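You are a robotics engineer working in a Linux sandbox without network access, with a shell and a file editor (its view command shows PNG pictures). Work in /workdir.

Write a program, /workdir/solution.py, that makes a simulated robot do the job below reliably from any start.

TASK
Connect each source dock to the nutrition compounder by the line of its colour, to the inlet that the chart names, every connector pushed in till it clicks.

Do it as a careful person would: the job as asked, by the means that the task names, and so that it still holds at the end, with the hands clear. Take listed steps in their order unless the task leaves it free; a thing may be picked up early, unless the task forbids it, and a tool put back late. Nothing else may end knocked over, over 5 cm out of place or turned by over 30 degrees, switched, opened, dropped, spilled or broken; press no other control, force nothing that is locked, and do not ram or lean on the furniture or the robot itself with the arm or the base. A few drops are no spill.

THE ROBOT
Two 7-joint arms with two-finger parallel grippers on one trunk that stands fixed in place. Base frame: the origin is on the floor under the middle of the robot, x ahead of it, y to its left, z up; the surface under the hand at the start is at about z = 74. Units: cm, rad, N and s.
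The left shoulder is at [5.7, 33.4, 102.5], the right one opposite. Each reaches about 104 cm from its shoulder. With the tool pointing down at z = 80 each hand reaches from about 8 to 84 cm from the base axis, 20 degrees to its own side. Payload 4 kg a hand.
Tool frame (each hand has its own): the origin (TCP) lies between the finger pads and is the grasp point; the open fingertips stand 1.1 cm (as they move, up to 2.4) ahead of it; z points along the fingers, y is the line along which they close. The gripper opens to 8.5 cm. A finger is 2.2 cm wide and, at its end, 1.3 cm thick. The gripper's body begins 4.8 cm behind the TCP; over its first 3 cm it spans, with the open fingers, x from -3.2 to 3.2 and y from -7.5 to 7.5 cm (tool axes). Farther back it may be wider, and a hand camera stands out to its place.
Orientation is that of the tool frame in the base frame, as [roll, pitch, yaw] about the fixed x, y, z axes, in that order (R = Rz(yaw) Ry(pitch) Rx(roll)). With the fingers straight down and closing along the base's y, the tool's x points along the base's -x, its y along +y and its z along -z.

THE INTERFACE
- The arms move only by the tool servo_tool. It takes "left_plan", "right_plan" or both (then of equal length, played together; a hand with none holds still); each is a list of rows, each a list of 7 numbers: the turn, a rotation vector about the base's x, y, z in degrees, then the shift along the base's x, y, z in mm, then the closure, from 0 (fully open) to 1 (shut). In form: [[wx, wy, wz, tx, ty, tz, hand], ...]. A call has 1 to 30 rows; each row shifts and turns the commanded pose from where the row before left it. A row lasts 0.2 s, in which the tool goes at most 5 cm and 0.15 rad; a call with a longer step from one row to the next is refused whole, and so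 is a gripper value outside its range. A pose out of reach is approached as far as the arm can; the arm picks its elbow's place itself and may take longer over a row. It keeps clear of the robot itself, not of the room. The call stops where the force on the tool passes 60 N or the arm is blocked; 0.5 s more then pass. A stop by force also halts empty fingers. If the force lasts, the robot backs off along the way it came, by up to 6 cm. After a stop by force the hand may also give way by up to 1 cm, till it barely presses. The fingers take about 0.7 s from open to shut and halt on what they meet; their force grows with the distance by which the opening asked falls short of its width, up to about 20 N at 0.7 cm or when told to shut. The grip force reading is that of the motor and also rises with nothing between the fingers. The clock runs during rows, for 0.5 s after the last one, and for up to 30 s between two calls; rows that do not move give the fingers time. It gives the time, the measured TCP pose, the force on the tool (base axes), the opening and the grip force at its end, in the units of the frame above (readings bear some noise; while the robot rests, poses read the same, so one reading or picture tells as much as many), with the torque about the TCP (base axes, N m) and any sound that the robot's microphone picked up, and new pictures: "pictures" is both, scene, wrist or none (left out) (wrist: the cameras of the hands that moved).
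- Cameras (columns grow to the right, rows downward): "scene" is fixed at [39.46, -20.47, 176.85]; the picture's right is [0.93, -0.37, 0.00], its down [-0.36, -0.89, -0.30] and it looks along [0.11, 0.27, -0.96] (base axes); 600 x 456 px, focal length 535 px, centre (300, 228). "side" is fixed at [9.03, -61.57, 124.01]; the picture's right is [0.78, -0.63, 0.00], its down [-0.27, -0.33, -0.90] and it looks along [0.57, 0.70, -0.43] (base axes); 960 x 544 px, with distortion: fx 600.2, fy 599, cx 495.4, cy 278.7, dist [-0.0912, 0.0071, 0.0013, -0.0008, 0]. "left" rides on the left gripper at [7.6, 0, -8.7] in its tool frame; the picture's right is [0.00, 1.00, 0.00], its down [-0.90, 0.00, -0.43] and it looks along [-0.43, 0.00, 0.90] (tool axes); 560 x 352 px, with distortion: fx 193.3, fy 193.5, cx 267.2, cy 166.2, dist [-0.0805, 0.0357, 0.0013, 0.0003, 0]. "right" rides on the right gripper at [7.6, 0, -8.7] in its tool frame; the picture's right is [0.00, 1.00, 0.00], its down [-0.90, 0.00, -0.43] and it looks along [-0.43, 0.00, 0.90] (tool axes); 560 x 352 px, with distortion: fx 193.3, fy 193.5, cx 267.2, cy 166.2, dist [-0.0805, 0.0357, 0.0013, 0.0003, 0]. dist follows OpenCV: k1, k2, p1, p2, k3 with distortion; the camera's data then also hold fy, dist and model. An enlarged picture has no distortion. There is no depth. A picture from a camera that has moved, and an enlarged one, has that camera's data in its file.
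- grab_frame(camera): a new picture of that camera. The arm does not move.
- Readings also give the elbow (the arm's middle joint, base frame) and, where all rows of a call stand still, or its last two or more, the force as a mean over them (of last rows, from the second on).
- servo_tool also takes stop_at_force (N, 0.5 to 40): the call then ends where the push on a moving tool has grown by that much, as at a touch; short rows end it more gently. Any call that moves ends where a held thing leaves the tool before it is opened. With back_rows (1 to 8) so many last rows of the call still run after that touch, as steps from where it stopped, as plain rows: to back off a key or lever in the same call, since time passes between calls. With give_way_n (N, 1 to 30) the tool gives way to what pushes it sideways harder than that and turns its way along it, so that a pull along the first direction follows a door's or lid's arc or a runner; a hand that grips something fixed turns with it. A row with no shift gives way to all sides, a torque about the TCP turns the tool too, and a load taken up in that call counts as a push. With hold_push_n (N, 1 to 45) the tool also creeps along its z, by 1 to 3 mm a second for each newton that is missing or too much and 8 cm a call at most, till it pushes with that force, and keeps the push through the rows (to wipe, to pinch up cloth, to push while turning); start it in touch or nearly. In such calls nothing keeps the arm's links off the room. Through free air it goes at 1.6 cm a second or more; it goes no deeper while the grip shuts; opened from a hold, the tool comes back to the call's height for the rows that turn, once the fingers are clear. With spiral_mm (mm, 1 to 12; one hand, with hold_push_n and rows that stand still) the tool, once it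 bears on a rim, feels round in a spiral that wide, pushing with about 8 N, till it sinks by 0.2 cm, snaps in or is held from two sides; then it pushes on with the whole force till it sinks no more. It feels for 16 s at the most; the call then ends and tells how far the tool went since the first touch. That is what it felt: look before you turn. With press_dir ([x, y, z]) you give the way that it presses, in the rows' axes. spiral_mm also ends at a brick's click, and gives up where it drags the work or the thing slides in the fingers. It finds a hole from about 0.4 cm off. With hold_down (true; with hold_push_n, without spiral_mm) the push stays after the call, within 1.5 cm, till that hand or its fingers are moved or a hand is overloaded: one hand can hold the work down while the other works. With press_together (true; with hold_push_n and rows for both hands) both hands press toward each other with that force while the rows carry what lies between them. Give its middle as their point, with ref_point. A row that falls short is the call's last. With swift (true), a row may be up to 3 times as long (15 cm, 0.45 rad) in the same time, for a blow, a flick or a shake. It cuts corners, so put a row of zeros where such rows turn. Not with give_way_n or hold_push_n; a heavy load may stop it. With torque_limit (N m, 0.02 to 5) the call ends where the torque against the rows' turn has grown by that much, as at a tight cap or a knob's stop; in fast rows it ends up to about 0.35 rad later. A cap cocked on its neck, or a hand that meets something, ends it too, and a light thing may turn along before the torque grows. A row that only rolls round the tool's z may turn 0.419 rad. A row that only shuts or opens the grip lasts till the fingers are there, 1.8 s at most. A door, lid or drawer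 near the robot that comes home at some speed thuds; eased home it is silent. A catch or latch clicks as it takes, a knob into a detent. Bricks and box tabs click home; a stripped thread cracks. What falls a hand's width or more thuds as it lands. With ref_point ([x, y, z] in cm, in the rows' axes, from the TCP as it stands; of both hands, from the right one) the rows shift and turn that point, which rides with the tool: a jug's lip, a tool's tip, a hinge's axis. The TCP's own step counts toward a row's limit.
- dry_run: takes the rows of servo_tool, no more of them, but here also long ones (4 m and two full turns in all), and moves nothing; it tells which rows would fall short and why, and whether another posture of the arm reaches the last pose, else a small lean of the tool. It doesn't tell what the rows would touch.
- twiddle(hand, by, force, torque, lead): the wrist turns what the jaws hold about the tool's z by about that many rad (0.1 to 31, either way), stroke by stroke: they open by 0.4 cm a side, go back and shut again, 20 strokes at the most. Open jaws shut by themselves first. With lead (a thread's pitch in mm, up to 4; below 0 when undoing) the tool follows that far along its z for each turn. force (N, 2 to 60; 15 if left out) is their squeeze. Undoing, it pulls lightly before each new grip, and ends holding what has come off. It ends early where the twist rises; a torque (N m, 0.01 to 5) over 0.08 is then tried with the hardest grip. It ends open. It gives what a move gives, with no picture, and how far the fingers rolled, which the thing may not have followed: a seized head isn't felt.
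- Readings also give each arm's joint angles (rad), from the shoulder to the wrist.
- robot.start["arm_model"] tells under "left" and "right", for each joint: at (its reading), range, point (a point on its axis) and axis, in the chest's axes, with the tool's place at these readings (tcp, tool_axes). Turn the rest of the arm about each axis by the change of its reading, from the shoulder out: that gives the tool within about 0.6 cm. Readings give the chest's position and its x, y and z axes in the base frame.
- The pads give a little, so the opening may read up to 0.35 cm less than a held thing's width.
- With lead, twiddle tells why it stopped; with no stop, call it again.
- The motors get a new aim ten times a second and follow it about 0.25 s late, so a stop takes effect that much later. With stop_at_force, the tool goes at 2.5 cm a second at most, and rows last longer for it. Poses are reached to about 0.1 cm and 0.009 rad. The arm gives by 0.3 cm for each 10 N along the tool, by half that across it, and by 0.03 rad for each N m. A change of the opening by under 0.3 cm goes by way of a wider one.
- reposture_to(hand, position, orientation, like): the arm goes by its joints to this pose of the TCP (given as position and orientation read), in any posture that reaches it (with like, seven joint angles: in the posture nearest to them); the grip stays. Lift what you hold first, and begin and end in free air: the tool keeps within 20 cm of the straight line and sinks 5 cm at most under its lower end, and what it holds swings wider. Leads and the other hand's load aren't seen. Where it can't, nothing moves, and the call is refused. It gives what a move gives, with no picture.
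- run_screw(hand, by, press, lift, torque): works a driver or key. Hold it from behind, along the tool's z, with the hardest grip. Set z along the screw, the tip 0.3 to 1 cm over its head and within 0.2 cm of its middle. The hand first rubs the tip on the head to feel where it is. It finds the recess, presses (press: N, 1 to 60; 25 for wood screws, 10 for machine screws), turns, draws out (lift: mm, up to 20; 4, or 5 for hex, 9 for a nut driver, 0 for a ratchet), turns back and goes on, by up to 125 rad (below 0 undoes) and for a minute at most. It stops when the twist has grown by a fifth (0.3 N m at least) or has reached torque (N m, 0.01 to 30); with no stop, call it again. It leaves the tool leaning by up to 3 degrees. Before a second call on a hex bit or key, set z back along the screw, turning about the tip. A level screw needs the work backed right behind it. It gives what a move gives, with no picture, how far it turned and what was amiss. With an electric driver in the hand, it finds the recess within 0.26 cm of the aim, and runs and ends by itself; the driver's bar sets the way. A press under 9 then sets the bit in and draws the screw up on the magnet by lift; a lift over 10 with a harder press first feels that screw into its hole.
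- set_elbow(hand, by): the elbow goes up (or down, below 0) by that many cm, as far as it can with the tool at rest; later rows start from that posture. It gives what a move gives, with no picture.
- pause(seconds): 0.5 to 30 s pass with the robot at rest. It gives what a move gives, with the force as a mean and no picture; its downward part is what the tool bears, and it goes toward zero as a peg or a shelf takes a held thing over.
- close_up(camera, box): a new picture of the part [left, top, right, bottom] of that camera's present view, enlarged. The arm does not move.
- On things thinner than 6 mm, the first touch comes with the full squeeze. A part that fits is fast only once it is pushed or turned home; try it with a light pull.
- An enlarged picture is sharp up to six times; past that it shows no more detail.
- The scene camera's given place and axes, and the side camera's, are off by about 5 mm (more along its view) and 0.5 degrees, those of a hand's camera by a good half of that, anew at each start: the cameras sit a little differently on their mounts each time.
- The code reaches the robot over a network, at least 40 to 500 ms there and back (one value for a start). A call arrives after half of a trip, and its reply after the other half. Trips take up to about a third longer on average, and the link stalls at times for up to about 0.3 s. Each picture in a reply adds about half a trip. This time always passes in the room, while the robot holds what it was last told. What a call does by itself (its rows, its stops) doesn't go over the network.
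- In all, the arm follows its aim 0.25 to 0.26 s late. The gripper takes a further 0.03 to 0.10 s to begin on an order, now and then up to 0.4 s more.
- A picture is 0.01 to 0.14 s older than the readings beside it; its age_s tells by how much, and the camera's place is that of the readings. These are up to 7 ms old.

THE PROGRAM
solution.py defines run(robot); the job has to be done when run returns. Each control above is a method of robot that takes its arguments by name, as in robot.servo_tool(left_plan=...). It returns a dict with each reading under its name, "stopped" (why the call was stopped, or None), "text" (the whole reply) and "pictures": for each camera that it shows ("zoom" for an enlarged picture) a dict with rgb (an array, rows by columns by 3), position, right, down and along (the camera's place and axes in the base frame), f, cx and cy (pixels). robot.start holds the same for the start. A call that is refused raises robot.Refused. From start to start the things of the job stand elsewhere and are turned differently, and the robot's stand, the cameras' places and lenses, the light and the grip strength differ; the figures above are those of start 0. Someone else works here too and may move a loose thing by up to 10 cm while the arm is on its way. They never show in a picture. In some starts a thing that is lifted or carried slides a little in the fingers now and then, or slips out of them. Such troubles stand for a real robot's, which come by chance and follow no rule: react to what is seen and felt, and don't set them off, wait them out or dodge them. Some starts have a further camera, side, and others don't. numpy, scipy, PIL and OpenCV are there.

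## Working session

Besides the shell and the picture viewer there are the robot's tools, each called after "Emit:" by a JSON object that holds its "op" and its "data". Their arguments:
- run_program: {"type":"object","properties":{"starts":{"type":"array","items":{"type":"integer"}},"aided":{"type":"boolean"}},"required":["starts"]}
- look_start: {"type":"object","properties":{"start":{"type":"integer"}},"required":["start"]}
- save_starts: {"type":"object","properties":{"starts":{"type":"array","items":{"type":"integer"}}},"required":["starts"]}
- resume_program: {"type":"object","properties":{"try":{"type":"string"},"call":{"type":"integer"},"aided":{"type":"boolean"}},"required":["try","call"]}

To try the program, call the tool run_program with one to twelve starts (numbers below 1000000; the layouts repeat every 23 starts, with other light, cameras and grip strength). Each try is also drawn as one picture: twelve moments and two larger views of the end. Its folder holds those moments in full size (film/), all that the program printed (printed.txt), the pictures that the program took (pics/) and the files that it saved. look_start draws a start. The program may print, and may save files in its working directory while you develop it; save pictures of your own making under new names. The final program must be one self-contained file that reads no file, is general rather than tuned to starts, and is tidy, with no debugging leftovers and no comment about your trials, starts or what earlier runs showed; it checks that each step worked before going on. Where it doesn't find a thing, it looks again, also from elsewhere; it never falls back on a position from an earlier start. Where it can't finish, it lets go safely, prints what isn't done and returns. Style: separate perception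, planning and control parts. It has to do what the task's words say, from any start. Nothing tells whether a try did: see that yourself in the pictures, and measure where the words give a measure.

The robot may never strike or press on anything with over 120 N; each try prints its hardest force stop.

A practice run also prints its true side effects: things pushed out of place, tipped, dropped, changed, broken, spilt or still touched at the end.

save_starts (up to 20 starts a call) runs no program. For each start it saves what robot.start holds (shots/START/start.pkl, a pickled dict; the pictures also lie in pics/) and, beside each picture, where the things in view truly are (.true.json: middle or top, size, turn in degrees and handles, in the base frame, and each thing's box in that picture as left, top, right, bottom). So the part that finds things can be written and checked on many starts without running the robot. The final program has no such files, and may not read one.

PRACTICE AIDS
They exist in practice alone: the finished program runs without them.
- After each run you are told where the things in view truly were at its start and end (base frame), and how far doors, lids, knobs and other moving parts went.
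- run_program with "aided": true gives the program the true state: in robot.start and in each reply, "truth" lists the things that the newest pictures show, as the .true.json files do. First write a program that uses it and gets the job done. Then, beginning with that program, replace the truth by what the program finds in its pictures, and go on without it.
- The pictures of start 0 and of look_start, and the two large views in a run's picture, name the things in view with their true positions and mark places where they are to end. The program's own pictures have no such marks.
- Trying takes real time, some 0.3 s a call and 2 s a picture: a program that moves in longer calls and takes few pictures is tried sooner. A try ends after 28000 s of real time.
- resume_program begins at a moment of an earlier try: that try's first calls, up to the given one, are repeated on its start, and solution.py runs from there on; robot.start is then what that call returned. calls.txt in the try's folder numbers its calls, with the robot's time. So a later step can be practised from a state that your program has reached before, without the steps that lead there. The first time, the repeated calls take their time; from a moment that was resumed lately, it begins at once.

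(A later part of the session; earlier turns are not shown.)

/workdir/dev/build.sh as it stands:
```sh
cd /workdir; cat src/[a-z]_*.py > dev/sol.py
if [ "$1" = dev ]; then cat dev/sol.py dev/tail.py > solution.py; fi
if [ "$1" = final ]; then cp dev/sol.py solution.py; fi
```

```bash
cd /workdir && cat src/g_job.py
```

```text
# ---------------------------------------------------------------------------------------------
# The job
# ---------------------------------------------------------------------------------------------

# Poses of the left tool as (x, y, z, tilt, yaw); those of the right one are their mirror images.
LOOKOUTS = ((36, 30, 110, 36, -15), (34, 38, 114, 30, -20), (42, 22, 112, 40, -5))
SURVEYS = ((36, 40, 110, 15, 0), (33, 32, 114, 6, 0), (44, 46, 112, 18, 0))
ASIDE = (30, 60, 110, 15, 30)
# Places of the left camera before the station as (inward, left, height, tilt, yaw, roll).
CHART_VIEW = (-28, 4, 34, 50, 0, 0)
SOCKET_VIEWS = ((-24, 10, 14, 52, 0, 0), (-23, 21, 14, 52, -20, 0), (-23, 2, 13, 62, 18, 0),
                (-24, 10, 15, 55, 0, 25), (-24, 10, 14, 55, 0, -22))
SEAT_VIEW = (-15, 14, 30, 18, 0, 0)
# Changes of place for looking again, and of aim as (left, up) for pushing again.
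OTHER_PLACES = ((0, 0, 0), (-2, 3, 2), (-1, -2, 4))
OTHER_AIMS = ((0, 0), (0, 0), (0, 0.2), (0, -0.2))
TRAVEL_HEIGHT = 30.0
SEATED_GAP = 0.25                      # the catch sits further out than this
CLEAR_CONTRAST = 0.52                  # of a held connector's rims, if it is well seen
MAX_STEPS, MAX_SETBACKS = 70, 9
FAILURES = (Setback, ValueError)       # the latter from a fit that has too little to go on


class Job:
    def __init__(self, robot):
        self.rig = Rig(robot)
        self.arms = {hand: Arm(self.rig, hand) for hand in SIDES}
        self.reaches = {hand: Reach(robot.start, hand) for hand in SIDES}
        self.station = self.planner = None
        self.unsure = False
        self.pops_checked = 0

    def run(self):
        """Does the job and returns what is left undone."""
        chart = self.learn_station()
        self.planner = Planner(self.station, chart, self.reaches)
        setbacks = 0
        for _ in range(MAX_STEPS):
            try:
                if self.unsure or self.popped() or not self.undone():
                    self.inspect()
                if not self.undone():
                    break
                self.do_next_step(SURVEYS[setbacks % len(SURVEYS)])
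                setbacks = 0
            except FAILURES as setback:
                self.recover(setback)
                setbacks += 1
                if setbacks == MAX_SETBACKS:
                    break
        return self.undone()

    def popped(self):
        """Whether a connector has been heard coming out since the last inspection."""
        return self.rig.times_heard("pop") > self.pops_checked

    def undone(self):
        return [f"the {colour} line is not seated in "
                + ("its dock" if socket == colour else f"inlet {socket + 1}")
                for colour in HUES for socket in self.planner.open_ends(colour)]

    def do_next_step(self, survey):
        self.park(survey)
        views = [view for arm in self.arms.values() for view in arm.look_around()]
        step = self.planner.next_step(find_lines(views, self.station))
        if step is None:
            self.unsure = True
            raise Setback("no line was found that can be taken")
        arm = self.arms[step.hand]
        {Shift: self.shift, Plug: self.plug, Reseat: self.reseat}[type(step)](arm, step)
        self.rise(arm)

    # Getting about

    def park(self, where):
        for arm in self.arms.values():
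            self.park_arm(arm, where)

    def park_arm(self, arm, where):
        x, y, z, tilt, yaw = where
        pose = Pose(np.array([x, arm.side * y, z], float), tool_axes(tilt, arm.side * yaw))
        if apart(pose.position, arm.pose.position) > 1:
            arm.travel(pose)

    def above(self, arm, pose):
        """The pose from which this one is reached, and to which the hand returns."""
        position = pose.position + (TRAVEL_HEIGHT - self.station.locate(pose.position)[2]) * UP
        position = self.station.set_back(position, CLEAR_OF_STATION)
        return self.reaches[arm.hand].eased(Pose(position, pose.axes))

    def approach(self, arm, pose, posture, gap, working_at):
        """Brings a hand down to a pose; the other steps aside if the work is on its half."""
        if min(arm.side * point[1] for point in working_at) < 5:
            self.park_arm(next(other for other in self.arms.values() if other is not arm), ASIDE)
        arm.travel(self.above(arm, pose), posture)
        arm.closure = 1.0 - gap / STROKE
        arm.move(pose, rest=1)

    def rise(self, arm):
        if self.station.locate(arm.pose.position)[2] < TRAVEL_HEIGHT - 3:
            clear = self.reaches[arm.hand].eased(arm.pose.backed(7))
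            arm.move(clear, self.above(arm, clear), within=4.0)

    def recover(self, setback):
        """Lowers whatever is held to the table, and lifts the hands clear."""
        print(f"Setback: {setback}.")
        for arm in self.arms.values():
            with suppress(Setback):
                if arm.holding:
                    over = self.station.set_back(arm.pose.position, -12)
                    arm.move(Pose(over, arm.pose.axes), stop_at_force=TOUCH_FORCE)
                    height = self.station.locate(over)[2] - PAD_REACH - 1.0
                    arm.move(arm.pose.shifted(-height * UP), stop_at_force=TOUCH_FORCE)
            with suppress(Setback):
                if arm.closure == 1.0:
                    arm.set_gap(CONNECTOR_GAP)
                self.rise(arm)

    def viewpoint(self, arm, view, change=(0, 0, 0)):
        inward, left, height = np.add(view[:3], change)
        tilt, yaw, roll = view[3:]
        axes = tool_axes(tilt, self.station.yaw + arm.side * yaw, arm.side * roll)
        return camera_pose(self.station.point(inward, arm.side * left, height), axes)

    # Learning the station

    def find_station(self):
        for lookout in LOOKOUTS:
            with suppress(*FAILURES):
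                self.park(lookout)
                views = [arm.look_at(arm.pose.position, 1) for arm in self.arms.values()]
                if station := find_docks(views):
                    return station
        raise Setback("the docks were not found")

    def learn_station(self):
        """Finds and measures the station, and returns what its chart says."""
        self.station = self.find_station()
        for change in OTHER_PLACES:
            try:
                return self.study_station(change)
            except FAILURES as setback:
                self.recover(setback)
        raise Setback("the station could not be made out")

    def study_station(self, change):
        """Measures the sockets and the cameras' mounts, and reads the chart."""
        self.park(SURVEYS[0])
        chart_views, socket_views = [], []
        for arm in self.arms.values():
            chart_view, views = self.picture_station(arm, change)
            chart_views.append(chart_view)
            socket_views += views
        measured = measure_station(socket_views, self.station)
        if measured is None:
            raise Setback("the sockets could not be measured")
        self.station, mounts = measured
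        for hand, arm in self.arms.items():
            arm.mount = mounts[hand]
        socket_views = [View(view.picture, view.hand, mounts[view.hand]) for view in socket_views]
        numerals = inlet_numerals(socket_views, self.station)
        if numerals is None:
            raise Setback("the inlets' numbers could not be read")
        readings = [read_chart(view, self.station, numerals) for view in chart_views]
        charts = [chart for chart in readings if chart]
        if not charts or charts[0] != charts[-1]:
            raise Setback("the chart could not be read")
        return charts[0]

    def picture_station(self, arm, change):
        """One hand's view of the chart and its views of the sockets."""
        station = self.station
        arm.mount = np.zeros(6)
        arm.travel(self.viewpoint(arm, CHART_VIEW, change))
        chart_view = arm.look_at(station.point(23, 0, 16), 2.5)
        labels = chart_labels(chart_view, station)
        if labels:
            chart_view = arm.look_at(labels[2], 4.5)
        socket_views = []
        for view in SOCKET_VIEWS:
            arm.move(self.viewpoint(arm, view, change), rest=2)
            socket_views.append(arm.look_at(station.point(0, arm.side * 9.5, SOCKET_HEIGHT), 1.75))
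        arm.move(self.viewpoint(arm, CHART_VIEW, (0, 6, -2)))
        self.park_arm(arm, SURVEYS[0])
        return chart_view, socket_views

    # Moving lines

    def shift(self, arm, step):
        self.planner.failed_grips.append(step.grip.point)
        grip = self.go_to_grip(arm, step)
        pose = grip.pose(heading_of(-arm.pose.axes[:, 0]))
        if not self.planner.clear_of_station(pose):
            raise Setback(f"there is no room to take the {step.colour} line")
        arm.take(pose, 2 * grip.radius, most_above=0.7)
        self.planner.shifts[step.colour] += 1
        self.planner.misses[step.colour] = 0
        options = {"stop_at_force": TOUCH_FORCE} if step.anchored else {}
        arm.move(arm.pose.shifted(3 * UP), *step.path[1:4], rest=3, within=3.0, **options)
        arm.move(*step.path[4:], **options)
        arm.set_gap(CONNECTOR_GAP)
        self.planner.failed_grips.clear()

    def go_to_grip(self, arm, step):
        """Brings the hand over the planned grip, and returns it as close looks show it."""
        reach, grip = self.reaches[arm.hand], step.grip
        self.approach(arm, reach.eased(step.path[0].backed(HOVER)), step.posture, grip.gap,
                      [pose.position for pose in step.path])
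        if grip.radius == BODY_RADIUS:
            return connector_grip(self.find_connector(arm, step.colour, grip.point)[0])
        # A tube that hangs from a socket is seen beside its place, except from straight above.
        for within in (6.0, 4.0, 2.5) if step.anchored else (2.5,):
            last, grip = grip, self.find_tube(arm, step.colour, grip.point, within)
            if not step.anchored or apart(grip.point, last.point) < 1.0:
                break
            arm.move(reach.eased(grip.pose(heading_of(-arm.pose.axes[:, 0])).backed(HOVER)), rest=1)
        return grip

    def find_tube(self, arm, colour, expected, within):
        """A grip on the tube near this place, as a close look shows it."""
        lines = find_lines([arm.look_at(expected, 2)], self.station)
        for grip in tube_grips(lines, colour, lambda points: 2 * distances(points, [expected])):
            if apart(grip.point, expected) < within:
                return grip
        raise Setback(f"the {colour} line is no longer where it was")

    def find_connector(self, arm, colour, expected):
        """The connector at this place as a close look shows it, and the lines around it."""
        view = arm.look_at(expected, 2)
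        lines = find_lines([view], self.station)
        near = [one for one in lines[colour].connectors if apart(one.middle, expected) < 3]
        if not near:
            raise Setback(f"the {colour} connector is no longer where it was")
        nearest = min(near, key=lambda one: apart(one.middle, expected))
        return fit_lying(view, colour, nearest), lines

    def plug(self, arm, step):
        self.planner.misses[step.colour] += 1
        self.pick_up(arm, step)
        self.planner.begun.add(step.colour)
        self.insert(arm, step)

    def hover_over(self, arm, step):
        hover = self.reaches[arm.hand].eased(grasp_pose(step.connector).backed(HOVER))
        mouth = self.station.sockets[step.socket]
        self.approach(arm, hover, step.posture, CONNECTOR_GAP, [hover.position, mouth])

    def pick_up(self, arm, step):
        self.hover_over(arm, step)
        connector, lines = self.find_connector(arm, step.colour, step.connector.middle)
        if not self.planner.can_take(lines, step.colour, connector):
            raise Setback(f"there is no room to take the {step.colour} connector")
        arm.take(grasp_pose(connector), 2 * BODY_RADIUS, most_above=0.4)
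        lifted = self.reaches[arm.hand].eased(arm.pose.backed(9))
        arm.move(lifted, Pose(self.station.set_back(lifted.position, -14), lifted.axes), within=3.0)

    def measure_hold(self, arm, step):
        """Looks at the held connector where only the table is behind it; None if it sits badly."""
        intended, station = Hold.intended(), self.station
        place = station.point(-13, 0.65 * station.lateral(step.socket), 7.5)
        pose = intended.pose(place, station.yaw)
        arm.move(pose.shifted(max(0, arm.pose.position[2] - pose.position[2]) * UP), pose, rest=1)
        expected = intended.connector(arm.pose)
        view = arm.look_at(expected.middle - 0.5 * expected.axis, 4.5)
        connector = fit_held(view, step.colour, expected)
        hold = Hold.measured(arm.pose, connector)
        return hold if connector.score > CLEAR_CONTRAST and hold.fits_socket() else None

    def insert(self, arm, step):
        """Seats the held connector, measuring anew how it is held before each push."""
        station = self.station
        for left, up in OTHER_AIMS:
            hold = self.measure_hold(arm, step)
            if hold is None:
                break
            mouth = station.sockets[step.socket] + left * station.left + up * UP
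            seat = hold.pose(mouth, station.yaw)
            before = seat.shifted(-2 * station.inward)
            arm.move(before.shifted(2.5 * UP - station.inward), before, within=0.15)
            if self.push_home(arm, step, seat):
                return
        self.put_down(arm, step.colour)
        raise Setback(f"the {step.colour} connector has to be gripped anew")

    def push_home(self, arm, step, seat):
        """Pushes the held connector in and lets go if it is fast; else backs out with it."""
        inward, clicks = self.station.inward, self.rig.times_heard("snap")
        self.unsure = True
        arm.push(seat, inward, lambda short: PUSH_FORCE if short < ENTERED else RIM_FORCE)
        clicked = self.rig.times_heard("snap") > clicks
        fast = clicked or self.resists_pull(arm, seat)
        if fast:
            self.planner.seated.add(step.socket)
            self.planner.misses[step.colour] = 0
            arm.set_gap(CONNECTOR_GAP)
        elif arm.holding:
            out = seat.shifted(-3.5 * inward)
            arm.move(out, out.shifted(2.5 * UP))
        else:
            raise Setback(f"the {step.colour} connector slipped out of the fingers")
        self.unsure = fast and not clicked
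        return fast

    def resists_pull(self, arm, seat):
        """Whether the held connector stays in under a light pull; it is then pushed back home."""
        inward = self.station.inward
        if not arm.push(seat.shifted(-ENTERED * inward), -inward, lambda _: PULL_FORCE):
            return False
        return arm.push(seat, inward, lambda _: RIM_FORCE)

    def reseat(self, arm, step):
        """Grips a connector that stands in its socket, where it may sag, and pushes it home."""
        gap = self.planner.stuck.pop(step.socket)
        pose = grasp_pose(step.connector).shifted(-min(gap, 0.6) * UP)
        self.unsure = True
        self.hover_over(arm, step)
        arm.move(pose.backed(4), within=0.15)
        arm.move(pose, stop_at_force=TOUCH_FORCE)
        arm.set_gap(0.0)
        arm.check_grip(2 * BODY_RADIUS)
        if not self.push_home(arm, step, arm.pose.shifted(gap * self.station.inward)):
            self.insert(arm, step)

    def put_down(self, arm, colour):
        place, yaw = self.planner.rest_place(colour)
        pose = Hold.intended().pose(place + 4 * heading_vector(yaw) + 1.5 * UP, yaw)
        arm.move(pose.shifted(7 * UP))
        arm.move(pose, stop_at_force=TOUCH_FORCE)
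        arm.set_gap(CONNECTOR_GAP)

    # Checking

    def inspect(self):
        """Looks at every socket; after a pop, the worst one counts as unseated in any case."""
        planner, gaps = self.planner, {}
        self.park(SURVEYS[0])
        for arm in self.arms.values():
            gaps.update(self.measure_gaps(arm))
        most = SEATED_GAP if self.popped() else 2 * SEATED_GAP
        seated = {socket for socket in planner.seated if gaps.get(socket, np.inf) < most}
        if self.popped() and seated and seated == planner.seated == gaps.keys():
            seated.remove(max(seated, key=gaps.get))
        planner.seated = seated
        planner.stuck = {socket: max(gaps[socket], 0) for socket in gaps.keys() - seated}
        self.unsure, self.pops_checked = False, self.rig.times_heard("pop")

    def measure_gaps(self, arm):
        """How far each connector in a socket on this hand's side stands off from its seat."""
        station, gaps = self.station, {}
        ends = [(socket, colour) for colour in HUES for socket in self.planner.ends[colour]
                if arm.side * station.lateral(socket) > 0]
        for change in OTHER_PLACES:
            pose = self.viewpoint(arm, SEAT_VIEW, change)
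            arm.travel(self.above(arm, pose))
            arm.move(pose, rest=2)
            view = arm.look_at(station.point(0, arm.side * SEAT_VIEW[1], SOCKET_HEIGHT), 2.5)
            arm.move(self.above(arm, pose))
            for socket, colour in ends:
                gap = seat_gap(view, station, socket, colour)
                if gap is not None:
                    gaps[socket] = min(gap, gaps.get(socket, gap))
            if all(gaps.get(socket, np.inf) < SEATED_GAP for socket, _ in ends
                   if socket in self.planner.seated):
                break
        self.park_arm(arm, SURVEYS[0])
        return gaps


def run(robot):
    job = Job(robot)
    try:
        undone = job.run()
    except Setback as setback:
        undone = [f"no line is connected, as {setback}"]
    for item in undone:
        print(f"Not done: {item}.")
    if not undone:
        print("All eight connectors have clicked in.")
```

```bash
cd /workdir && cat src/a_head.py && cat src/e_planning.py
```

```text
"""Connects each source dock to the nutrition compounder by the line of its colour.

The hand cameras measure the sockets and read the chart. Each line is then laid out in a lane of
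its own and plugged in, inlet end first. Lengths are in cm, forces in N, named angles in degrees.
"""
from collections import Counter
from contextlib import suppress
from dataclasses import dataclass, replace
from functools import cached_property
from itertools import permutations, product

import cv2
import numpy as np
from scipy import ndimage
from scipy.optimize import least_squares
from scipy.spatial import cKDTree
from scipy.spatial.transform import Rotation

# ---------------------------------------------------------------------------------------------
# The equipment
# ---------------------------------------------------------------------------------------------

HUES = {"red": (340, 20), "yellow": (32, 68), "green": (100, 162), "blue": (198, 240)}
TUBE_SATURATION = {"red": 0.2, "yellow": 0.2, "green": 0.13, "blue": 0.16}     # at the least
SIDES = {"left": 1, "right": -1}
UP = np.array([0.0, 0.0, 1.0])
CIRCLE = np.array([(np.cos(a), np.sin(a)) for a in np.radians(np.arange(0, 360, 10))])

SOCKET_LENGTH = 1.5
SOCKET = ([(0.0, 1.07), (SOCKET_LENGTH, 1.07)],)
SOCKET_HEIGHT = 5.0                    # of its axis over the table
DOCK_SIZE = 7.0
DOCK_SEEN_AT = 2.0                     # height of the middle of what its bottle leaves in view
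LINE_LENGTH = 43.0                     # from shoulder to shoulder
TUBE_RADIUS = 0.25
BODY_RADIUS = 0.75
BODY_LENGTH = 2.7
# A connector's convex parts as (place along the axis, radius), from the shoulder that seats.
CONNECTOR = ([(0.0, 0.76), (-2.4, 0.76), (-2.85, 0.5)], [(-2.85, 0.48), (-3.25, 0.42)])
RESTING_RIMS = np.array([(1.1, 0.3), (0.0, 0.75), (-2.4, 0.75)])
# The rims seen of a held connector as (place along the axis, radius, angles from the top).
HELD_RIMS = ((-0.03, 0.75, range(5, 75, 10)), (-2.4, 0.75, range(95, 140, 10)),
             (-3.3, 0.4, [90]), (-3.6, 0.38, [90, 110]))

CAMERA_IN_TOOL = np.array([7.6, 0.0, -8.7])
PAD_HALF_WIDTH = 1.1
FINGER_THICKNESS = 1.3
PAD_REACH = 2.35                       # of the nearly shut fingertips beyond the TCP
STROKE = 8.5
CONNECTOR_GAP, TUBE_GAP = 2.7, 1.7     # between the fingers as they go down
# Points on the outside of the half open gripper, from slices (least x, most x, half width, z).
GRIPPER = np.array([(x, y, z) for *xs, half_width, z in
                    ((-1.1, 1.1, 2.7, 2.35), (-1.1, 1.1, 2.7, 0.0), (-1.4, 1.4, 4.5, -2.0),
                     (-2.0, 2.0, 7.5, -3.7), (-5.5, 9.8, 4.5, -8.6))
                    for x in xs for y in np.linspace(-half_width, half_width, 7)])


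def unit(v):
    return v / np.linalg.norm(v, axis=-1, keepdims=True)


def apart(a, b):
    return np.linalg.norm(a - b, axis=-1)


def heading_vector(yaw, pitch=0.0):
    yaw, pitch = np.radians([yaw, pitch])
    return np.array([np.cos(yaw) * np.cos(pitch), np.sin(yaw) * np.cos(pitch), np.sin(pitch)])


def heading_of(v):
    return float(np.degrees(np.arctan2(v[1], v[0])))


def pitch_of(v):
    return float(np.degrees(np.arcsin(unit(v)[2])))


def wrap(angle):
    return (angle + 180.0) % 360.0 - 180.0


def tool_axes(tilt, yaw=0.0, roll=0.0):
    """Axes of a tool that points down, leant forward by tilt, rolled sideways and turned by yaw."""
    turn = Rotation.from_euler("ZXY", [yaw, roll, -tilt], degrees=True)
    return turn.as_matrix() @ np.diag([-1.0, 1.0, -1.0])


# ---------------------------------------------------------------------------------------------
# Planning
# ---------------------------------------------------------------------------------------------

EASY_POSTURE = np.array([-0.26, 0.8, -0.8, 1.7, 1.0, 1.1, 1.3])
EASY_SPAN = np.array([0.39, 0.95])     # from shoulder to wrist, in arm lengths
JOINT_MARGIN = 0.1
GRIP_TILT = 18.0
GRIP_BACK = 2.25                       # of the TCP behind a held connector's shoulder
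HOVER = 11.0                           # from where the hand takes a close look
LANES = (28.0, 51.0)                   # distance from the middle, for inner and outer docks
LANE_END = -41.0                       # where the bend of a laid-out line lies
HANG = 23.5                            # lift that takes a line held at its bend off the table
TRAIL = 30.0                           # way back while lowering it, so that its ends are dragged
REST_PLACES = ((-22, 15), (-22, 18), (-17, 25))    # for a loose end: (inward, beside its inlet)
CLEAR_OF_STATION = -20.0


@dataclass
class Pose:
    position: np.ndarray
    axes: np.ndarray

    def shifted(self, shift):
        return Pose(self.position + shift, self.axes)

    def backed(self, distance):
        return self.shifted(-distance * self.axes[:, 2])

    def way_to(self, other):
        """The shift and the rotation vector that lead to another pose."""
        turn = Rotation.from_matrix(other.axes @ self.axes.T)
        return other.position - self.position, turn.as_rotvec()

    def point(self, in_tool):
        return self.position + self.axes @ in_tool


def camera_pose(place, axes):
    """The tool's pose that puts its camera at a place."""
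    return Pose(place - axes @ CAMERA_IN_TOOL, axes)


@dataclass
class Hold:
    """How a connector is held: its shoulder in the tool's axes, and the tilt that levels it."""
    shoulder: np.ndarray
    tilt: float

    @classmethod
    def intended(cls):
        axes = tool_axes(GRIP_TILT)
        rise = -axes[2] @ [PAD_HALF_WIDTH, 0, PAD_REACH] - BODY_RADIUS
        return cls(np.array([GRIP_BACK, 0, -rise]) @ axes, GRIP_TILT)

    @classmethod
    def measured(cls, pose, connector):
        tilt = np.degrees(np.arcsin(connector.axis @ pose.axes[:, 2]))
        return cls((connector.shoulder - pose.position) @ pose.axes, tilt)

    def pose(self, shoulder, yaw, pitch=0.0):
        axes = tool_axes(self.tilt + pitch, yaw)
        return Pose(shoulder - axes @ self.shoulder, axes)

    def connector(self, pose):
        return Connector(pose.point(self.shoulder), pose.axes @ tool_axes(self.tilt)[0])

    def fits_socket(self):
        """Whether the fingers stay behind the shoulder, and the hand off the bottles."""
        ahead = tool_axes(self.tilt)[0] @ (self.shoulder - [-PAD_HALF_WIDTH, 0, PAD_REACH])
        return ahead > 0.1 and 8 < self.tilt < 35


def grasp_pose(connector):
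    axis = connector.axis
    return Hold.intended().pose(connector.shoulder, heading_of(axis), pitch_of(axis))


class Reach:
    """What one arm can reach, by the model of its joints."""

    def __init__(self, start, hand):
        self.model = {name: np.array(value) for name, value in start["arm_model"][hand].items()}
        self.chest = Pose(np.array(start["chest position"]), np.array(start["chest axes"]).T)
        self.limits = self.model["range"].T + [[JOINT_MARGIN], [-JOINT_MARGIN]]
        shoulder, elbow, wrist = self.model["point"][[1, 3, 5]]
        self.shoulder = self.chest.point(shoulder)
        self.arm_length = apart(shoulder, elbow) + apart(elbow, wrist)
        self.hand_length = apart(wrist, self.model["tcp"])

    def tool_pose(self, joints):
        model, shift, turn = self.model, self.chest.position, self.chest.axes
        for axis, point, angle in zip(model["axis"], model["point"], joints - model["at"]):
            step = cv2.Rodrigues(axis * angle)[0]
            shift, turn = shift + turn @ (point - step @ point), turn @ step
        return Pose(shift + turn @ model["tcp"], turn @ model["tool_axes"].T)

    def span(self, pose):
        """From the shoulder to the wrist."""
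        return pose.backed(self.hand_length).position - self.shoulder

    def posture(self, pose, near):
        """Joint angles for a pose, near to the given ones; None if it is out of reach."""
        if np.linalg.norm(self.span(pose)) > 0.97 * self.arm_length:
            return None

        def errors(joints):
            tool = self.tool_pose(joints)
            return np.concatenate([5 * (tool.position - pose.position),
                                   100 * (tool.axes - pose.axes).ravel(), joints - near])

        fit = least_squares(errors, near, bounds=self.limits, ftol=1e-3, max_nfev=40)
        return fit.x if np.abs(fit.fun[:12]).max() < 1 else None

    def follow(self, poses):
        """The posture to begin a path in and the least room to a joint's limit on it, or None."""
        joints, room = EASY_POSTURE, np.inf
        for pose in reversed(poses):
            joints = self.posture(pose, joints)
            if joints is None:
                return None
            room = min(room, np.abs(joints - self.limits).min())
        return joints, room

    def eased(self, pose):
        """The pose, moved level till the arm has neither to stretch nor to fold up for it."""
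        span = self.span(pose)
        level = span - span[2] * UP
        least, most = np.sqrt(np.maximum((EASY_SPAN * self.arm_length) ** 2 - span[2] ** 2, 0))
        return pose.shifted(np.clip(np.linalg.norm(level), least, most) * unit(level) - level)


@dataclass
class Grip:
    """A place to take a line from straight above, on its tube or on a connector."""
    point: np.ndarray
    heading: float
    radius: float
    cost: float = 0.0

    @property
    def gap(self):
        return TUBE_GAP if self.radius == TUBE_RADIUS else CONNECTOR_GAP

    def pose(self, near_yaw):
        yaw = near_yaw + wrap(2 * (self.heading - near_yaw)) / 2
        return Pose(self.point + (PAD_REACH - self.radius) * UP, tool_axes(0, yaw))


@dataclass
class Shift:
    """Carrying a line along a path of poses that begins with the grip."""
    colour: str
    hand: str
    posture: np.ndarray
    grip: Grip
    path: list
    anchored: bool = False


@dataclass
class Plug:
    """Taking a connector from the table and seating it."""
    colour: str
    hand: str
    posture: np.ndarray
    connector: Connector
    socket: object


class Reseat(Plug):
    """Seating a connector that stands in its socket without having clicked."""


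def nearer_first(point):
    return sorted(SIDES, key=lambda hand: -SIDES[hand] * point[1])


def other_points(lines, colour):
    return np.vstack([line.points for name, line in lines.items() if name != colour])


def crowding(lines, colour, grip):
    """How far other lines, or other parts of this one, reach into the room for the fingers."""
    axes = np.array([heading_vector(grip.heading), heading_vector(grip.heading + 90)]).T
    own, others = (np.abs((points - grip.point) @ axes)
                   for points in (lines[colour].points, other_points(lines, colour)))
    offsets = np.vstack([others, own[own[:, 1] > 3 * grip.radius + 0.6]])
    room = [PAD_HALF_WIDTH + 0.5, grip.gap / 2 + FINGER_THICKNESS + 0.3]
    return np.sort(np.append((room - offsets).min(1), np.zeros(3)))[-3]


def with_crowding_cost(lines, colour, grip):
    return replace(grip, cost=grip.cost + min(35 * crowding(lines, colour, grip), 28))


def connector_grip(connector, cost=0.0):
    return Grip(connector.middle, heading_of(connector.axis), BODY_RADIUS, cost)


def tube_grips(lines, colour, wish):
    """Places to grip a tube, cheapest first, by wish and by room for the fingers."""
    line, grips = lines[colour], []
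    places = thinned(line.points, 1.0)
    places = places[distances(places, [one.middle for one in line.connectors]) > 4.5]
    for place, cost in zip(places, wish(places) if len(places) else []):
        piece = line.points[apart(line.points, place) < 1.5]
        if len(piece) > 8:
            grip = Grip(piece.mean(0), heading_of(long_axis(piece)), TUBE_RADIUS, cost)
            grips.append(with_crowding_cost(lines, colour, grip))
    return sorted(grips, key=lambda grip: grip.cost)


class Planner:
    """Keeps track of the sockets and chooses the next step from where the lines lie."""

    def __init__(self, station, chart, reaches):
        self.station, self.reaches = station, reaches
        inner_first = sorted(HUES, key=lambda colour: abs(station.lateral(colour)))
        self.ends = {colour: (chart[colour], colour) for colour in inner_first}
        self.lanes = {colour: np.sign(station.lateral(colour)) * LANES[rank // 2]
                      for rank, colour in enumerate(inner_first)}
        self.seated = set()
        self.stuck = {}
        self.begun = set()
        self.failed_grips = []
        self.shifts, self.misses = Counter(), Counter()

    def open_ends(self, colour):
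        return [socket for socket in self.ends[colour] if socket not in self.seated]

    def next_step(self, lines):
        return next(filter(None, self.options(lines)), None)

    def options(self, lines):
        """The steps worth trying, best first; None for one that cannot be done."""
        for colour in self.ends:
            for socket in self.stuck.keys() & self.ends[colour]:
                yield self.plan_reseat(colour, socket)
        loose = [colour for colour in self.ends if len(self.open_ends(colour)) == 2]
        for colour in self.ends:
            if len(self.open_ends(colour)) == 1:
                yield self.plan_plug(colour, lines)
                yield self.plan_tug(colour, lines)
        astray = [colour for colour in loose if not self.in_lane(colour, lines)]
        yield self.plan_lay_out(astray, lines)
        for colour in loose:
            yield self.plan_plug(colour, lines)
            yield self.plan_lay_out([colour], lines)

    def clear_of_station(self, pose):
        """Whether the hand in this pose and above it keeps off the station and its plugs."""
        body = np.vstack([at.position + GRIPPER @ pose.axes.T for at in (pose, pose.backed(HOVER))])
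        inward, left, height = self.station.locate(body).T
        front = np.where(height < DOCK_SIZE, 0, SOCKET_LENGTH) - 0.3
        for socket in self.seated:
            front[(np.abs(left - self.station.lateral(socket)) < 1.6) & (height < DOCK_SIZE)] = -6
        return not np.any((inward > front) & (np.abs(left) < self.station.half_width + 0.7))

    def can_take(self, lines, colour, connector):
        """Whether there is room for the hand; less is asked if shifting the line has not helped."""
        most = 0.1 + 0.5 * max(0, self.shifts[colour] - 3)
        return (crowding(lines, colour, connector_grip(connector)) < most
                and self.clear_of_station(grasp_pose(connector)))

    def lane_yaw(self, lateral):
        """Lines far to the side point outward, which suits the wrist."""
        return self.station.yaw + np.sign(lateral) * np.interp(abs(lateral), LANES, (0, 17))

    def rest_place(self, colour):
        """A free place and heading for a line's end that the line reaches from both its sockets."""
        side = np.sign(self.lanes[colour])
        inward, offset = REST_PLACES[self.shifts[colour] % len(REST_PLACES)]
        lateral = self.station.lateral(self.ends[colour][0]) + side * offset
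        return self.station.point(inward, lateral, 0), self.station.yaw + 25 * side

    def tethered(self, place, anchor, length):
        """The place, moved sideways and if need be inward till it is within length of a socket."""
        inward, left, height = self.station.locate(place)
        inward, at = max(inward, -length), self.station.locate(anchor)[1]
        play = np.sqrt(length ** 2 - inward ** 2)
        return self.station.point(inward, np.clip(left, at - play, at + play), height)

    def in_lane(self, colour, lines):
        """Whether a loose line lies apart in its lane; less is asked once it has been handled."""
        line, lane = lines[colour], self.lanes[colour]
        if self.shifts[colour] > 4:
            return True
        touching = distances(line.points, other_points(lines, colour)) < 1.0
        if len(line.connectors) < 2 or line.looped or touching.sum() > 3:
            return False
        places = self.station.locate(np.array([one.middle for one in line.connectors]))
        if apart(*places) < 4:
            return False
        if colour in self.begun:
            return True
        turns = [wrap(heading_of(one.axis) - self.lane_yaw(lane)) for one in line.connectors]
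        most_offset, most_turn = (14, 100) if self.shifts[colour] else (7, 35)
        return (places[:, 0].max() < -13 and abs(places[:, 1].mean() - lane) < most_offset
                and np.abs(turns).max() < most_turn)

    def best_grips(self, grips):
        """A few of the grips, apart from each other; those near to a failed one cost more."""
        kept = []
        for grip in grips:
            grip.cost += sum(15 for point in self.failed_grips if apart(point, grip.point) < 3)
        for grip in sorted(grips, key=lambda grip: grip.cost):
            if len(kept) < 8 and all(apart(grip.point, other.point) > 2.5 for other in kept):
                kept.append(grip)
        return kept

    def plan_carry(self, colour, hand, grip, turn, places):
        """Gripping a line and taking it through places, turning it on the first leg; or None."""
        reach, plans = self.reaches[hand], []
        places = [places[0], (places[0] + places[1]) / 2, *places[1:]]
        for yaw in (grip.heading, grip.heading + 180):
            path = [grip.pose(yaw)]
            for i, place in enumerate(places):
                axes = tool_axes(0, yaw + min(i / 2, 1) * turn)
                path.append(reach.eased(Pose(place + PAD_REACH * UP, axes)))
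            way = self.clear_of_station(path[0]) and reach.follow(path)
            if way:
                plans.append((way[1], Shift(colour, hand, way[0], grip, path)))
        return max(plans, key=lambda plan: plan[0])[1] if plans else None

    def lay_out_choices(self, colour, lines):
        """Grips on a line, best at its bend, and places to take it to, as (cost, lateral, grip)."""
        line, lane = lines[colour], self.lanes[colour]
        ends = [one.middle for one in line.connectors]

        def wish(points):
            to_ends = distances(points, ends or [self.station.middle])
            return to_ends.max() - to_ends

        def end_cost(end):
            """A loop that has lasted through a lay-out is drawn out by the end that is freest."""
            stubborn = line.looped and self.shifts[colour]
            return -apart(end.middle, line.points.mean(0)) if stubborn else 19

        grips = [connector_grip(one, end_cost(one)) for one in line.connectors]
        grips = self.best_grips(grips + tube_grips(lines, colour, wish))
        others = self.station.locate(other_points(lines, colour))
        for lateral in (lane, *np.sign(lane) * np.array([12, 0, -12])):
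            crowded = np.sum((others[:, 0] < -18) & (np.abs(others[:, 1] - lateral) < 9)) > 10
            cost = 5 * line.covered + 2 * self.shifts[colour]
            cost += 8 * crowded + abs(lateral - lane) / 3
            yield from ((cost + grip.cost, lateral, grip) for grip in grips)

    def plan_lay_out(self, colours, lines):
        """Lifting one of these loose lines and laying it down in or towards its lane."""
        choices = [(*choice, colour) for colour in colours
                   for choice in self.lay_out_choices(colour, lines)]
        for _, lateral, grip, colour in sorted(choices, key=lambda choice: choice[0]):
            yaw, bend = self.lane_yaw(lateral), self.station.point(LANE_END, lateral, 0)
            middle = 0.2 * grip.point + 0.8 * lines[colour].points.mean(0)
            lifted = self.station.set_back(middle, CLEAR_OF_STATION) + HANG * UP
            descent = [bend + TRAIL * heading_vector(yaw) + HANG * UP, bend + 0.4 * UP]
            turn = wrap(2 * (yaw + 90 - grip.heading)) / 2
            for hand in nearer_first(bend):
                step = self.plan_carry(colour, hand, grip, turn, [lifted, *descent])
                if step and apart(step.path[-2].position[:2], descent[0][:2]) < 6:
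                    return step
        return None

    def plan_tug(self, colour, lines):
        """Bringing the free end of a half connected line towards its rest place."""
        free = lines[colour].connectors[:1]
        anchor = next(self.station.sockets[end] for end in self.ends[colour] if end in self.seated)
        rest, yaw = self.rest_place(colour)

        def wish(points):
            to_anchor = distances(points, [anchor])
            return distances(points, [free[0].middle]) if free else to_anchor.max() - to_anchor

        grips = [with_crowding_cost(lines, colour, connector_grip(one, 7)) for one in free]
        for grip in self.best_grips(grips + tube_grips(lines, colour, wish)):
            outward = free[0].shoulder - grip.point if free else grip.point - anchor
            heading = grip.heading + 180 * (heading_vector(grip.heading) @ outward < 0)
            span = np.linalg.norm(outward)
            length = LINE_LENGTH - span - 2.5 if free else span + 2
            place = self.tethered(rest, anchor, max(length, 16))
            places = [self.station.set_back(grip.point, -10) + 8 * UP,
                      place + 4 * heading_vector(yaw) + 8 * UP, place + 0.4 * UP]
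            for turn, hand in product((wrap(yaw - heading), 0), nearer_first(grip.point)):
                step = self.plan_carry(colour, hand, grip, turn, places)
                if step:
                    return replace(step, anchored=True)
        return None

    def plan_plug(self, colour, lines):
        """Seating the loose connector nearest to the line's next socket, if it can be taken."""
        socket = self.open_ends(colour)[0]
        mouth = self.station.sockets[socket]
        connectors = lines[colour].connectors[:len(self.open_ends(colour))]
        if not connectors or self.misses[colour] >= 2:
            return None
        connector = min(connectors, key=lambda one: abs((one.middle - mouth) @ self.station.left))
        if not self.can_take(lines, colour, connector):
            return None
        return self.plan_hand(Plug, colour, connector, socket)

    def plan_reseat(self, colour, socket):
        shoulder = self.station.sockets[socket] - self.stuck[socket] * self.station.inward
        return self.plan_hand(Reseat, colour, Connector(shoulder, self.station.inward), socket)

    def plan_hand(self, kind, colour, connector, socket):
        """A step of this kind for the hand that does it with most ease, or None."""
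        seat = Connector(self.station.sockets[socket], self.station.inward)
        halfway = Connector((connector.shoulder + seat.shoulder) / 2, connector.axis + seat.axis)
        path = [grasp_pose(one) for one in (connector, halfway, seat)]
        ways = {hand: reach.follow(path) for hand, reach in self.reaches.items()}
        hand = max(filter(ways.get, ways), key=lambda hand: ways[hand][1], default=None)
        return hand and kind(colour, hand, ways[hand][0], connector, socket)
```

```bash
cd /workdir && cat dev/tail.py dev/t40.py dev/lg.sh dev/faults.py dev/scen2.py; sh dev/build.sh final; python3 -c "import ast;ast.parse(open('solution.py').read())"; awk 'length>100' solution.py | wc -l; python3 -m pyflakes solution.py 2>&1 | head
```

```text
# ======== development wrapper ========
import pickle as _pk, time as _tm, traceback as _tb
_LOG = None; _DATA = []; _RIG = []
def _log(*a):
    global _LOG
    if _LOG is None: _LOG = open('dbg.txt', 'w')
    t = _RIG[0].readings.get('time') if _RIG else 0
    print('%6.1f' % t, *a, file=_LOG); _LOG.flush()
np.set_printoptions(precision=2, suppress=True, linewidth=200)
def _truth(colour=None):
    if 'truth' not in _RIG[0].robot.start: return None
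    T = _RIG[0].robot.grab_frame(camera='scene')['truth']
    return [t for t in T if colour is None or t['name'] == colour + ' connector']
def _wrap(owner, name, after):
    f = owner[name] if isinstance(owner, dict) else getattr(owner, name)
    def g(*a, **k):
        t = _tm.process_time(); r = f(*a, **k); after(r, _tm.process_time() - t, *a, **k); return r
    if isinstance(owner, dict): owner[name] = g
    else: setattr(owner, name, g)
_G = globals()
def _call(r, dt, rig, control, **k):
    if not _RIG: _RIG.append(rig)
    _RIG[0].n = getattr(_RIG[0], 'n', 0) + 1
    if control == 'close_up':
        _RIG[0].truth = r.get('truth'); _log('  #%d zoom' % _RIG[0].n, k); return
    h = k.get('hand') or ('left' if 'left_plan' in k else 'right')
    _log('  #%d' % _RIG[0].n, control[:5], h[0], len(k.get(h + '_plan', [])), r[h + '_position'], 'F', r[h + '_ft_force'], 'o', r[h + '_opening'], 'q', np.array(r[h + '_joint angles']), r['stopped'] or '', r.get('heard') or '')
_wrap(Rig, 'call', _call)
def _keep(kind, **k): _DATA.append(dict(kind=kind, t=_RIG[0].readings['time'], **k))
def _v(view): return (view.picture, view.hand, getattr(view, '_m', np.zeros(6)))
_vi = View.__init__
def _vinit(self, picture, hand, mount=np.zeros(6)): _vi(self, picture, hand, mount); self._m = mount
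View.__init__ = _vinit
_wrap(_G, 'find_docks', lambda r, dt, views: (_log('DOCKS', r and (r.middle, r.yaw)), _keep('docks', views=[_v(v) for v in views])))
_wrap(_G, 'measure_station', lambda r, dt, views, rough: (_log('STATION %.1fs' % dt, r and (r[0].sockets, r[1])), _keep('cal', views=[_v(v) for v in views], rough=rough.sockets, sockets=r and r[0].sockets)))
_wrap(_G, 'read_chart', lambda r, dt, view, st, n: (_log('CHART', r), _keep('chart', view=_v(view), numerals=n, result=r)))
def _lines(r, dt, views, st):
    _log('LINES %.1fs' % dt, *['%s%s' % (c[0] + '*' * l.covered + '@' * int(l.looped), [(*st.locate(n.middle)[:2].round().astype(int).tolist(), round(heading_of(n.axis))) for n in l.connectors]) for c, l in r.items()])
    _keep('lines', views=[_v(v) for v in views], lines={c: (l.points.astype('f4'), [(n.shoulder, n.axis) for n in l.connectors], l.covered) for c, l in r.items()})
_wrap(_G, 'find_lines', _lines)
def _step(r, dt, pl, lines):
    st = pl.station
    d = None if r is None else (st.locate(r.path[0].position), st.locate(r.path[-1].position), r.anchored) if isinstance(r, Shift) else (st.locate(r.connector.shoulder), r.socket)
    _log('STEP %.1fs' % dt, r and (type(r).__name__, r.colour, r.hand), d); _DATA[-1]['step'] = r and (type(r).__name__, r.colour, r.hand, d); _DATA[-1]['seated'] = set(pl.seated)
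_wrap(Planner, 'next_step', _step)
def _cmp(n, colour):
    T = [t for t in (getattr(_RIG[0], 'truth', None) or []) if t['name'] == colour + ' connector']
    if not T: return None, ''
    c = n.shoulder - 0.9 * n.axis; t = min(T, key=lambda t: np.linalg.norm(t['centre'] - c))
    return t, ('ERR', c - t['centre'], 'yaw %.1f' % wrap(heading_of(n.axis) - t['yaw'] - 90), 'pitch %.1f true %.0f' % (np.degrees(np.arcsin(n.axis[2])), t['tilt'] - 90))
def _fit(kind):
    def f(r, dt, view, colour, guess):
        t, e = _cmp(r, colour)
        _log(kind.upper(), colour, 'met %.2f' % r.score, 'moved', r.shoulder - guess.shoulder, 'pitch %.1f' % np.degrees(np.arcsin(r.axis[2])), *e)
        _keep(kind, view=_v(view), colour=colour, guess=(guess.shoulder, guess.axis), result=(r.shoulder, r.axis, r.score), truth=t)
    return f
_wrap(_G, 'fit_lying', _fit('lying')); _wrap(_G, 'fit_held', _fit('held'))
_wrap(_G, 'seat_gap', lambda r, dt, view, st, socket, colour: (_log('GAP', socket, colour, r and round(r, 2)), _keep('gap', view=_v(view), socket=socket, colour=colour, result=r)))
_wrap(Arm, 'push', lambda r, dt, arm, seat, d, e: _log('PUSH', 'in' if d[0] > 0 else 'out', r, 'snaps', arm.rig.times_heard('snap'), 'grip', arm.reading('grasp_force'), 'togo', seat.position - arm.pose.position))
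_si = Setback.__init__
Setback.__init__ = lambda self, *a: (_si(self, *a), _log('SETBACK', *a))[0]
_run = run
def run(robot):
    try: _run(robot)
    except Exception: _log(_tb.format_exc()); raise
    finally: _pk.dump(_DATA, open('data.pkl', 'wb'))
_OPT = {}
import re,glob,sys,numpy as np
for f in sorted(sum([glob.glob(f'/workdir/runs/{p}*/dbg.txt') for p in sys.argv[1:]],[])):
    F=[];out=[];g=''
    for l in open(f):
        if 'HELD' in l: F=[]
        m=re.search(r'servo . 3 .* F \[([^]]*)\]',l)
        if m: F.append([float(x) for x in m.group(1).split(',')]+['snap' in l])
        if 'PUSH' in l and F:
            A=np.array(F); pre=A[A[:,3]==0]; g=(re.findall(r'grip (\S+)',l) or ['??'])[0]
            out.append('%4.1f%s'%(-pre[:,0].min(),' ' if A[:,3].any() else '!')); F=[]
    print(f.split('/')[3].ljust(16),g[:2],' '.join(out[:12]))
grep -v '  #' /workdir/runs/$1/dbg.txt | grep -E "${2:-LINES|STEP|HELD|PUSH|SETB|LYING}" | sed 's/array//g; s/moved \[[^]]*\]//; s/ left to go.*//; s/  */ /g; s/, *2\.[0-9]*\])/])/g' | cut -c1-${3:-140}


# ======== fault injection ========
import sys as _sys
_N = Counter(); _DUE = []
_play = Arm.play
def _fplay(self, rows, **o):
    who = [f.f_code.co_name for f in (_sys._getframe(1), _sys._getframe(2))]
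    key = who[1] if who[0] == 'move' else who[0]
    if self.holding and len(rows) > 2:
        for f in list(_DUE):
            if f['where'] == key:
                if f['skip']: f['skip'] -= 1; continue
                _DUE.remove(f); k = max(1, int(len(rows) * f['at']))
                _log('FAULT drop in', key)
                _play(self, rows[:k] + [[0] * 6 + [0.6]] * 5 + [[0] * 6 + [1.0]] * 4)
                return 'the held thing left the tool'
    return _play(self, rows, **o)
Arm.play = _fplay
_S = _SCEN[int(abs(0)) if len(_SCEN) == 1 else 0]
def _count(name):
    _N[name] += 1; return _S.get((name, _N[name]))
_shift, _plug, _insert, _next, _push = Job.shift, Job.plug, Job.insert, Planner.next_step, Arm.push_home
def _fshift(self, arm, step):
    f = _count('shift'); _DUE[:] = [dict(f)] if f else []; return _shift(self, arm, step)
def _fplug(self, arm, step):
    f = _count('plug'); _DUE[:] = [dict(f)] if f else []; return _plug(self, arm, step)
def _finsert(self, arm, step, hold, aim):
    f = _count('insert')
    if f is not None: _log('FAULT aim', f); aim = aim + np.array(f)
    return _insert(self, arm, step, hold, aim)
def _fnext(self, lines):
    f = _count('survey')
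    if f is not None:
        _log('FAULT moved', f)
        lines = {c: replace(l, points=l.points + f, connectors=[replace(n, shoulder=n.shoulder + f) for n in l.connectors]) for c, l in lines.items()}
    return _next(self, lines)
def _fpush(self, seat, d, enough):
    f = _count('push')
    if f is not None:
        _log('FAULT push ends at', f); return _push(self, seat, d, lambda s, r: s < f or enough(s, r))
    return _push(self, seat, d, enough)
Job.shift, Job.plug, Job.insert, Planner.next_step, Arm.push_home = _fshift, _fplug, _finsert, _fnext, _fpush
_run1 = run
def run(robot):
    global _S
    _S = _SCEN[_PICK(robot) % len(_SCEN)]; _run1(robot)

def _D(where, skip, at): return dict(where=where, skip=skip, at=at)
_SCEN = [{('plug', k): _D('insert', 0, .95) for k in (2, 5, 8, 11)}, {('plug', k): _D('insert', 0, .95) for k in (1, 3, 5, 7, 9, 11)},
 {('plug', k): _D('measure_hold', 0, .7) for k in (2, 5, 8, 11)}]
def _PICK(robot):
    import os
    return int(abs(robot.start['right_position'][1]) * 100)
0
python3.13: No module named pyflakes
```

```bash
cd /workdir && sh dev/build.sh dev && tail -3 solution.py
```

```text
    except Exception: _log(_tb.format_exc()); raise
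    finally: _pk.dump(_DATA, open('data.pkl', 'wb'))
_OPT = {}
```

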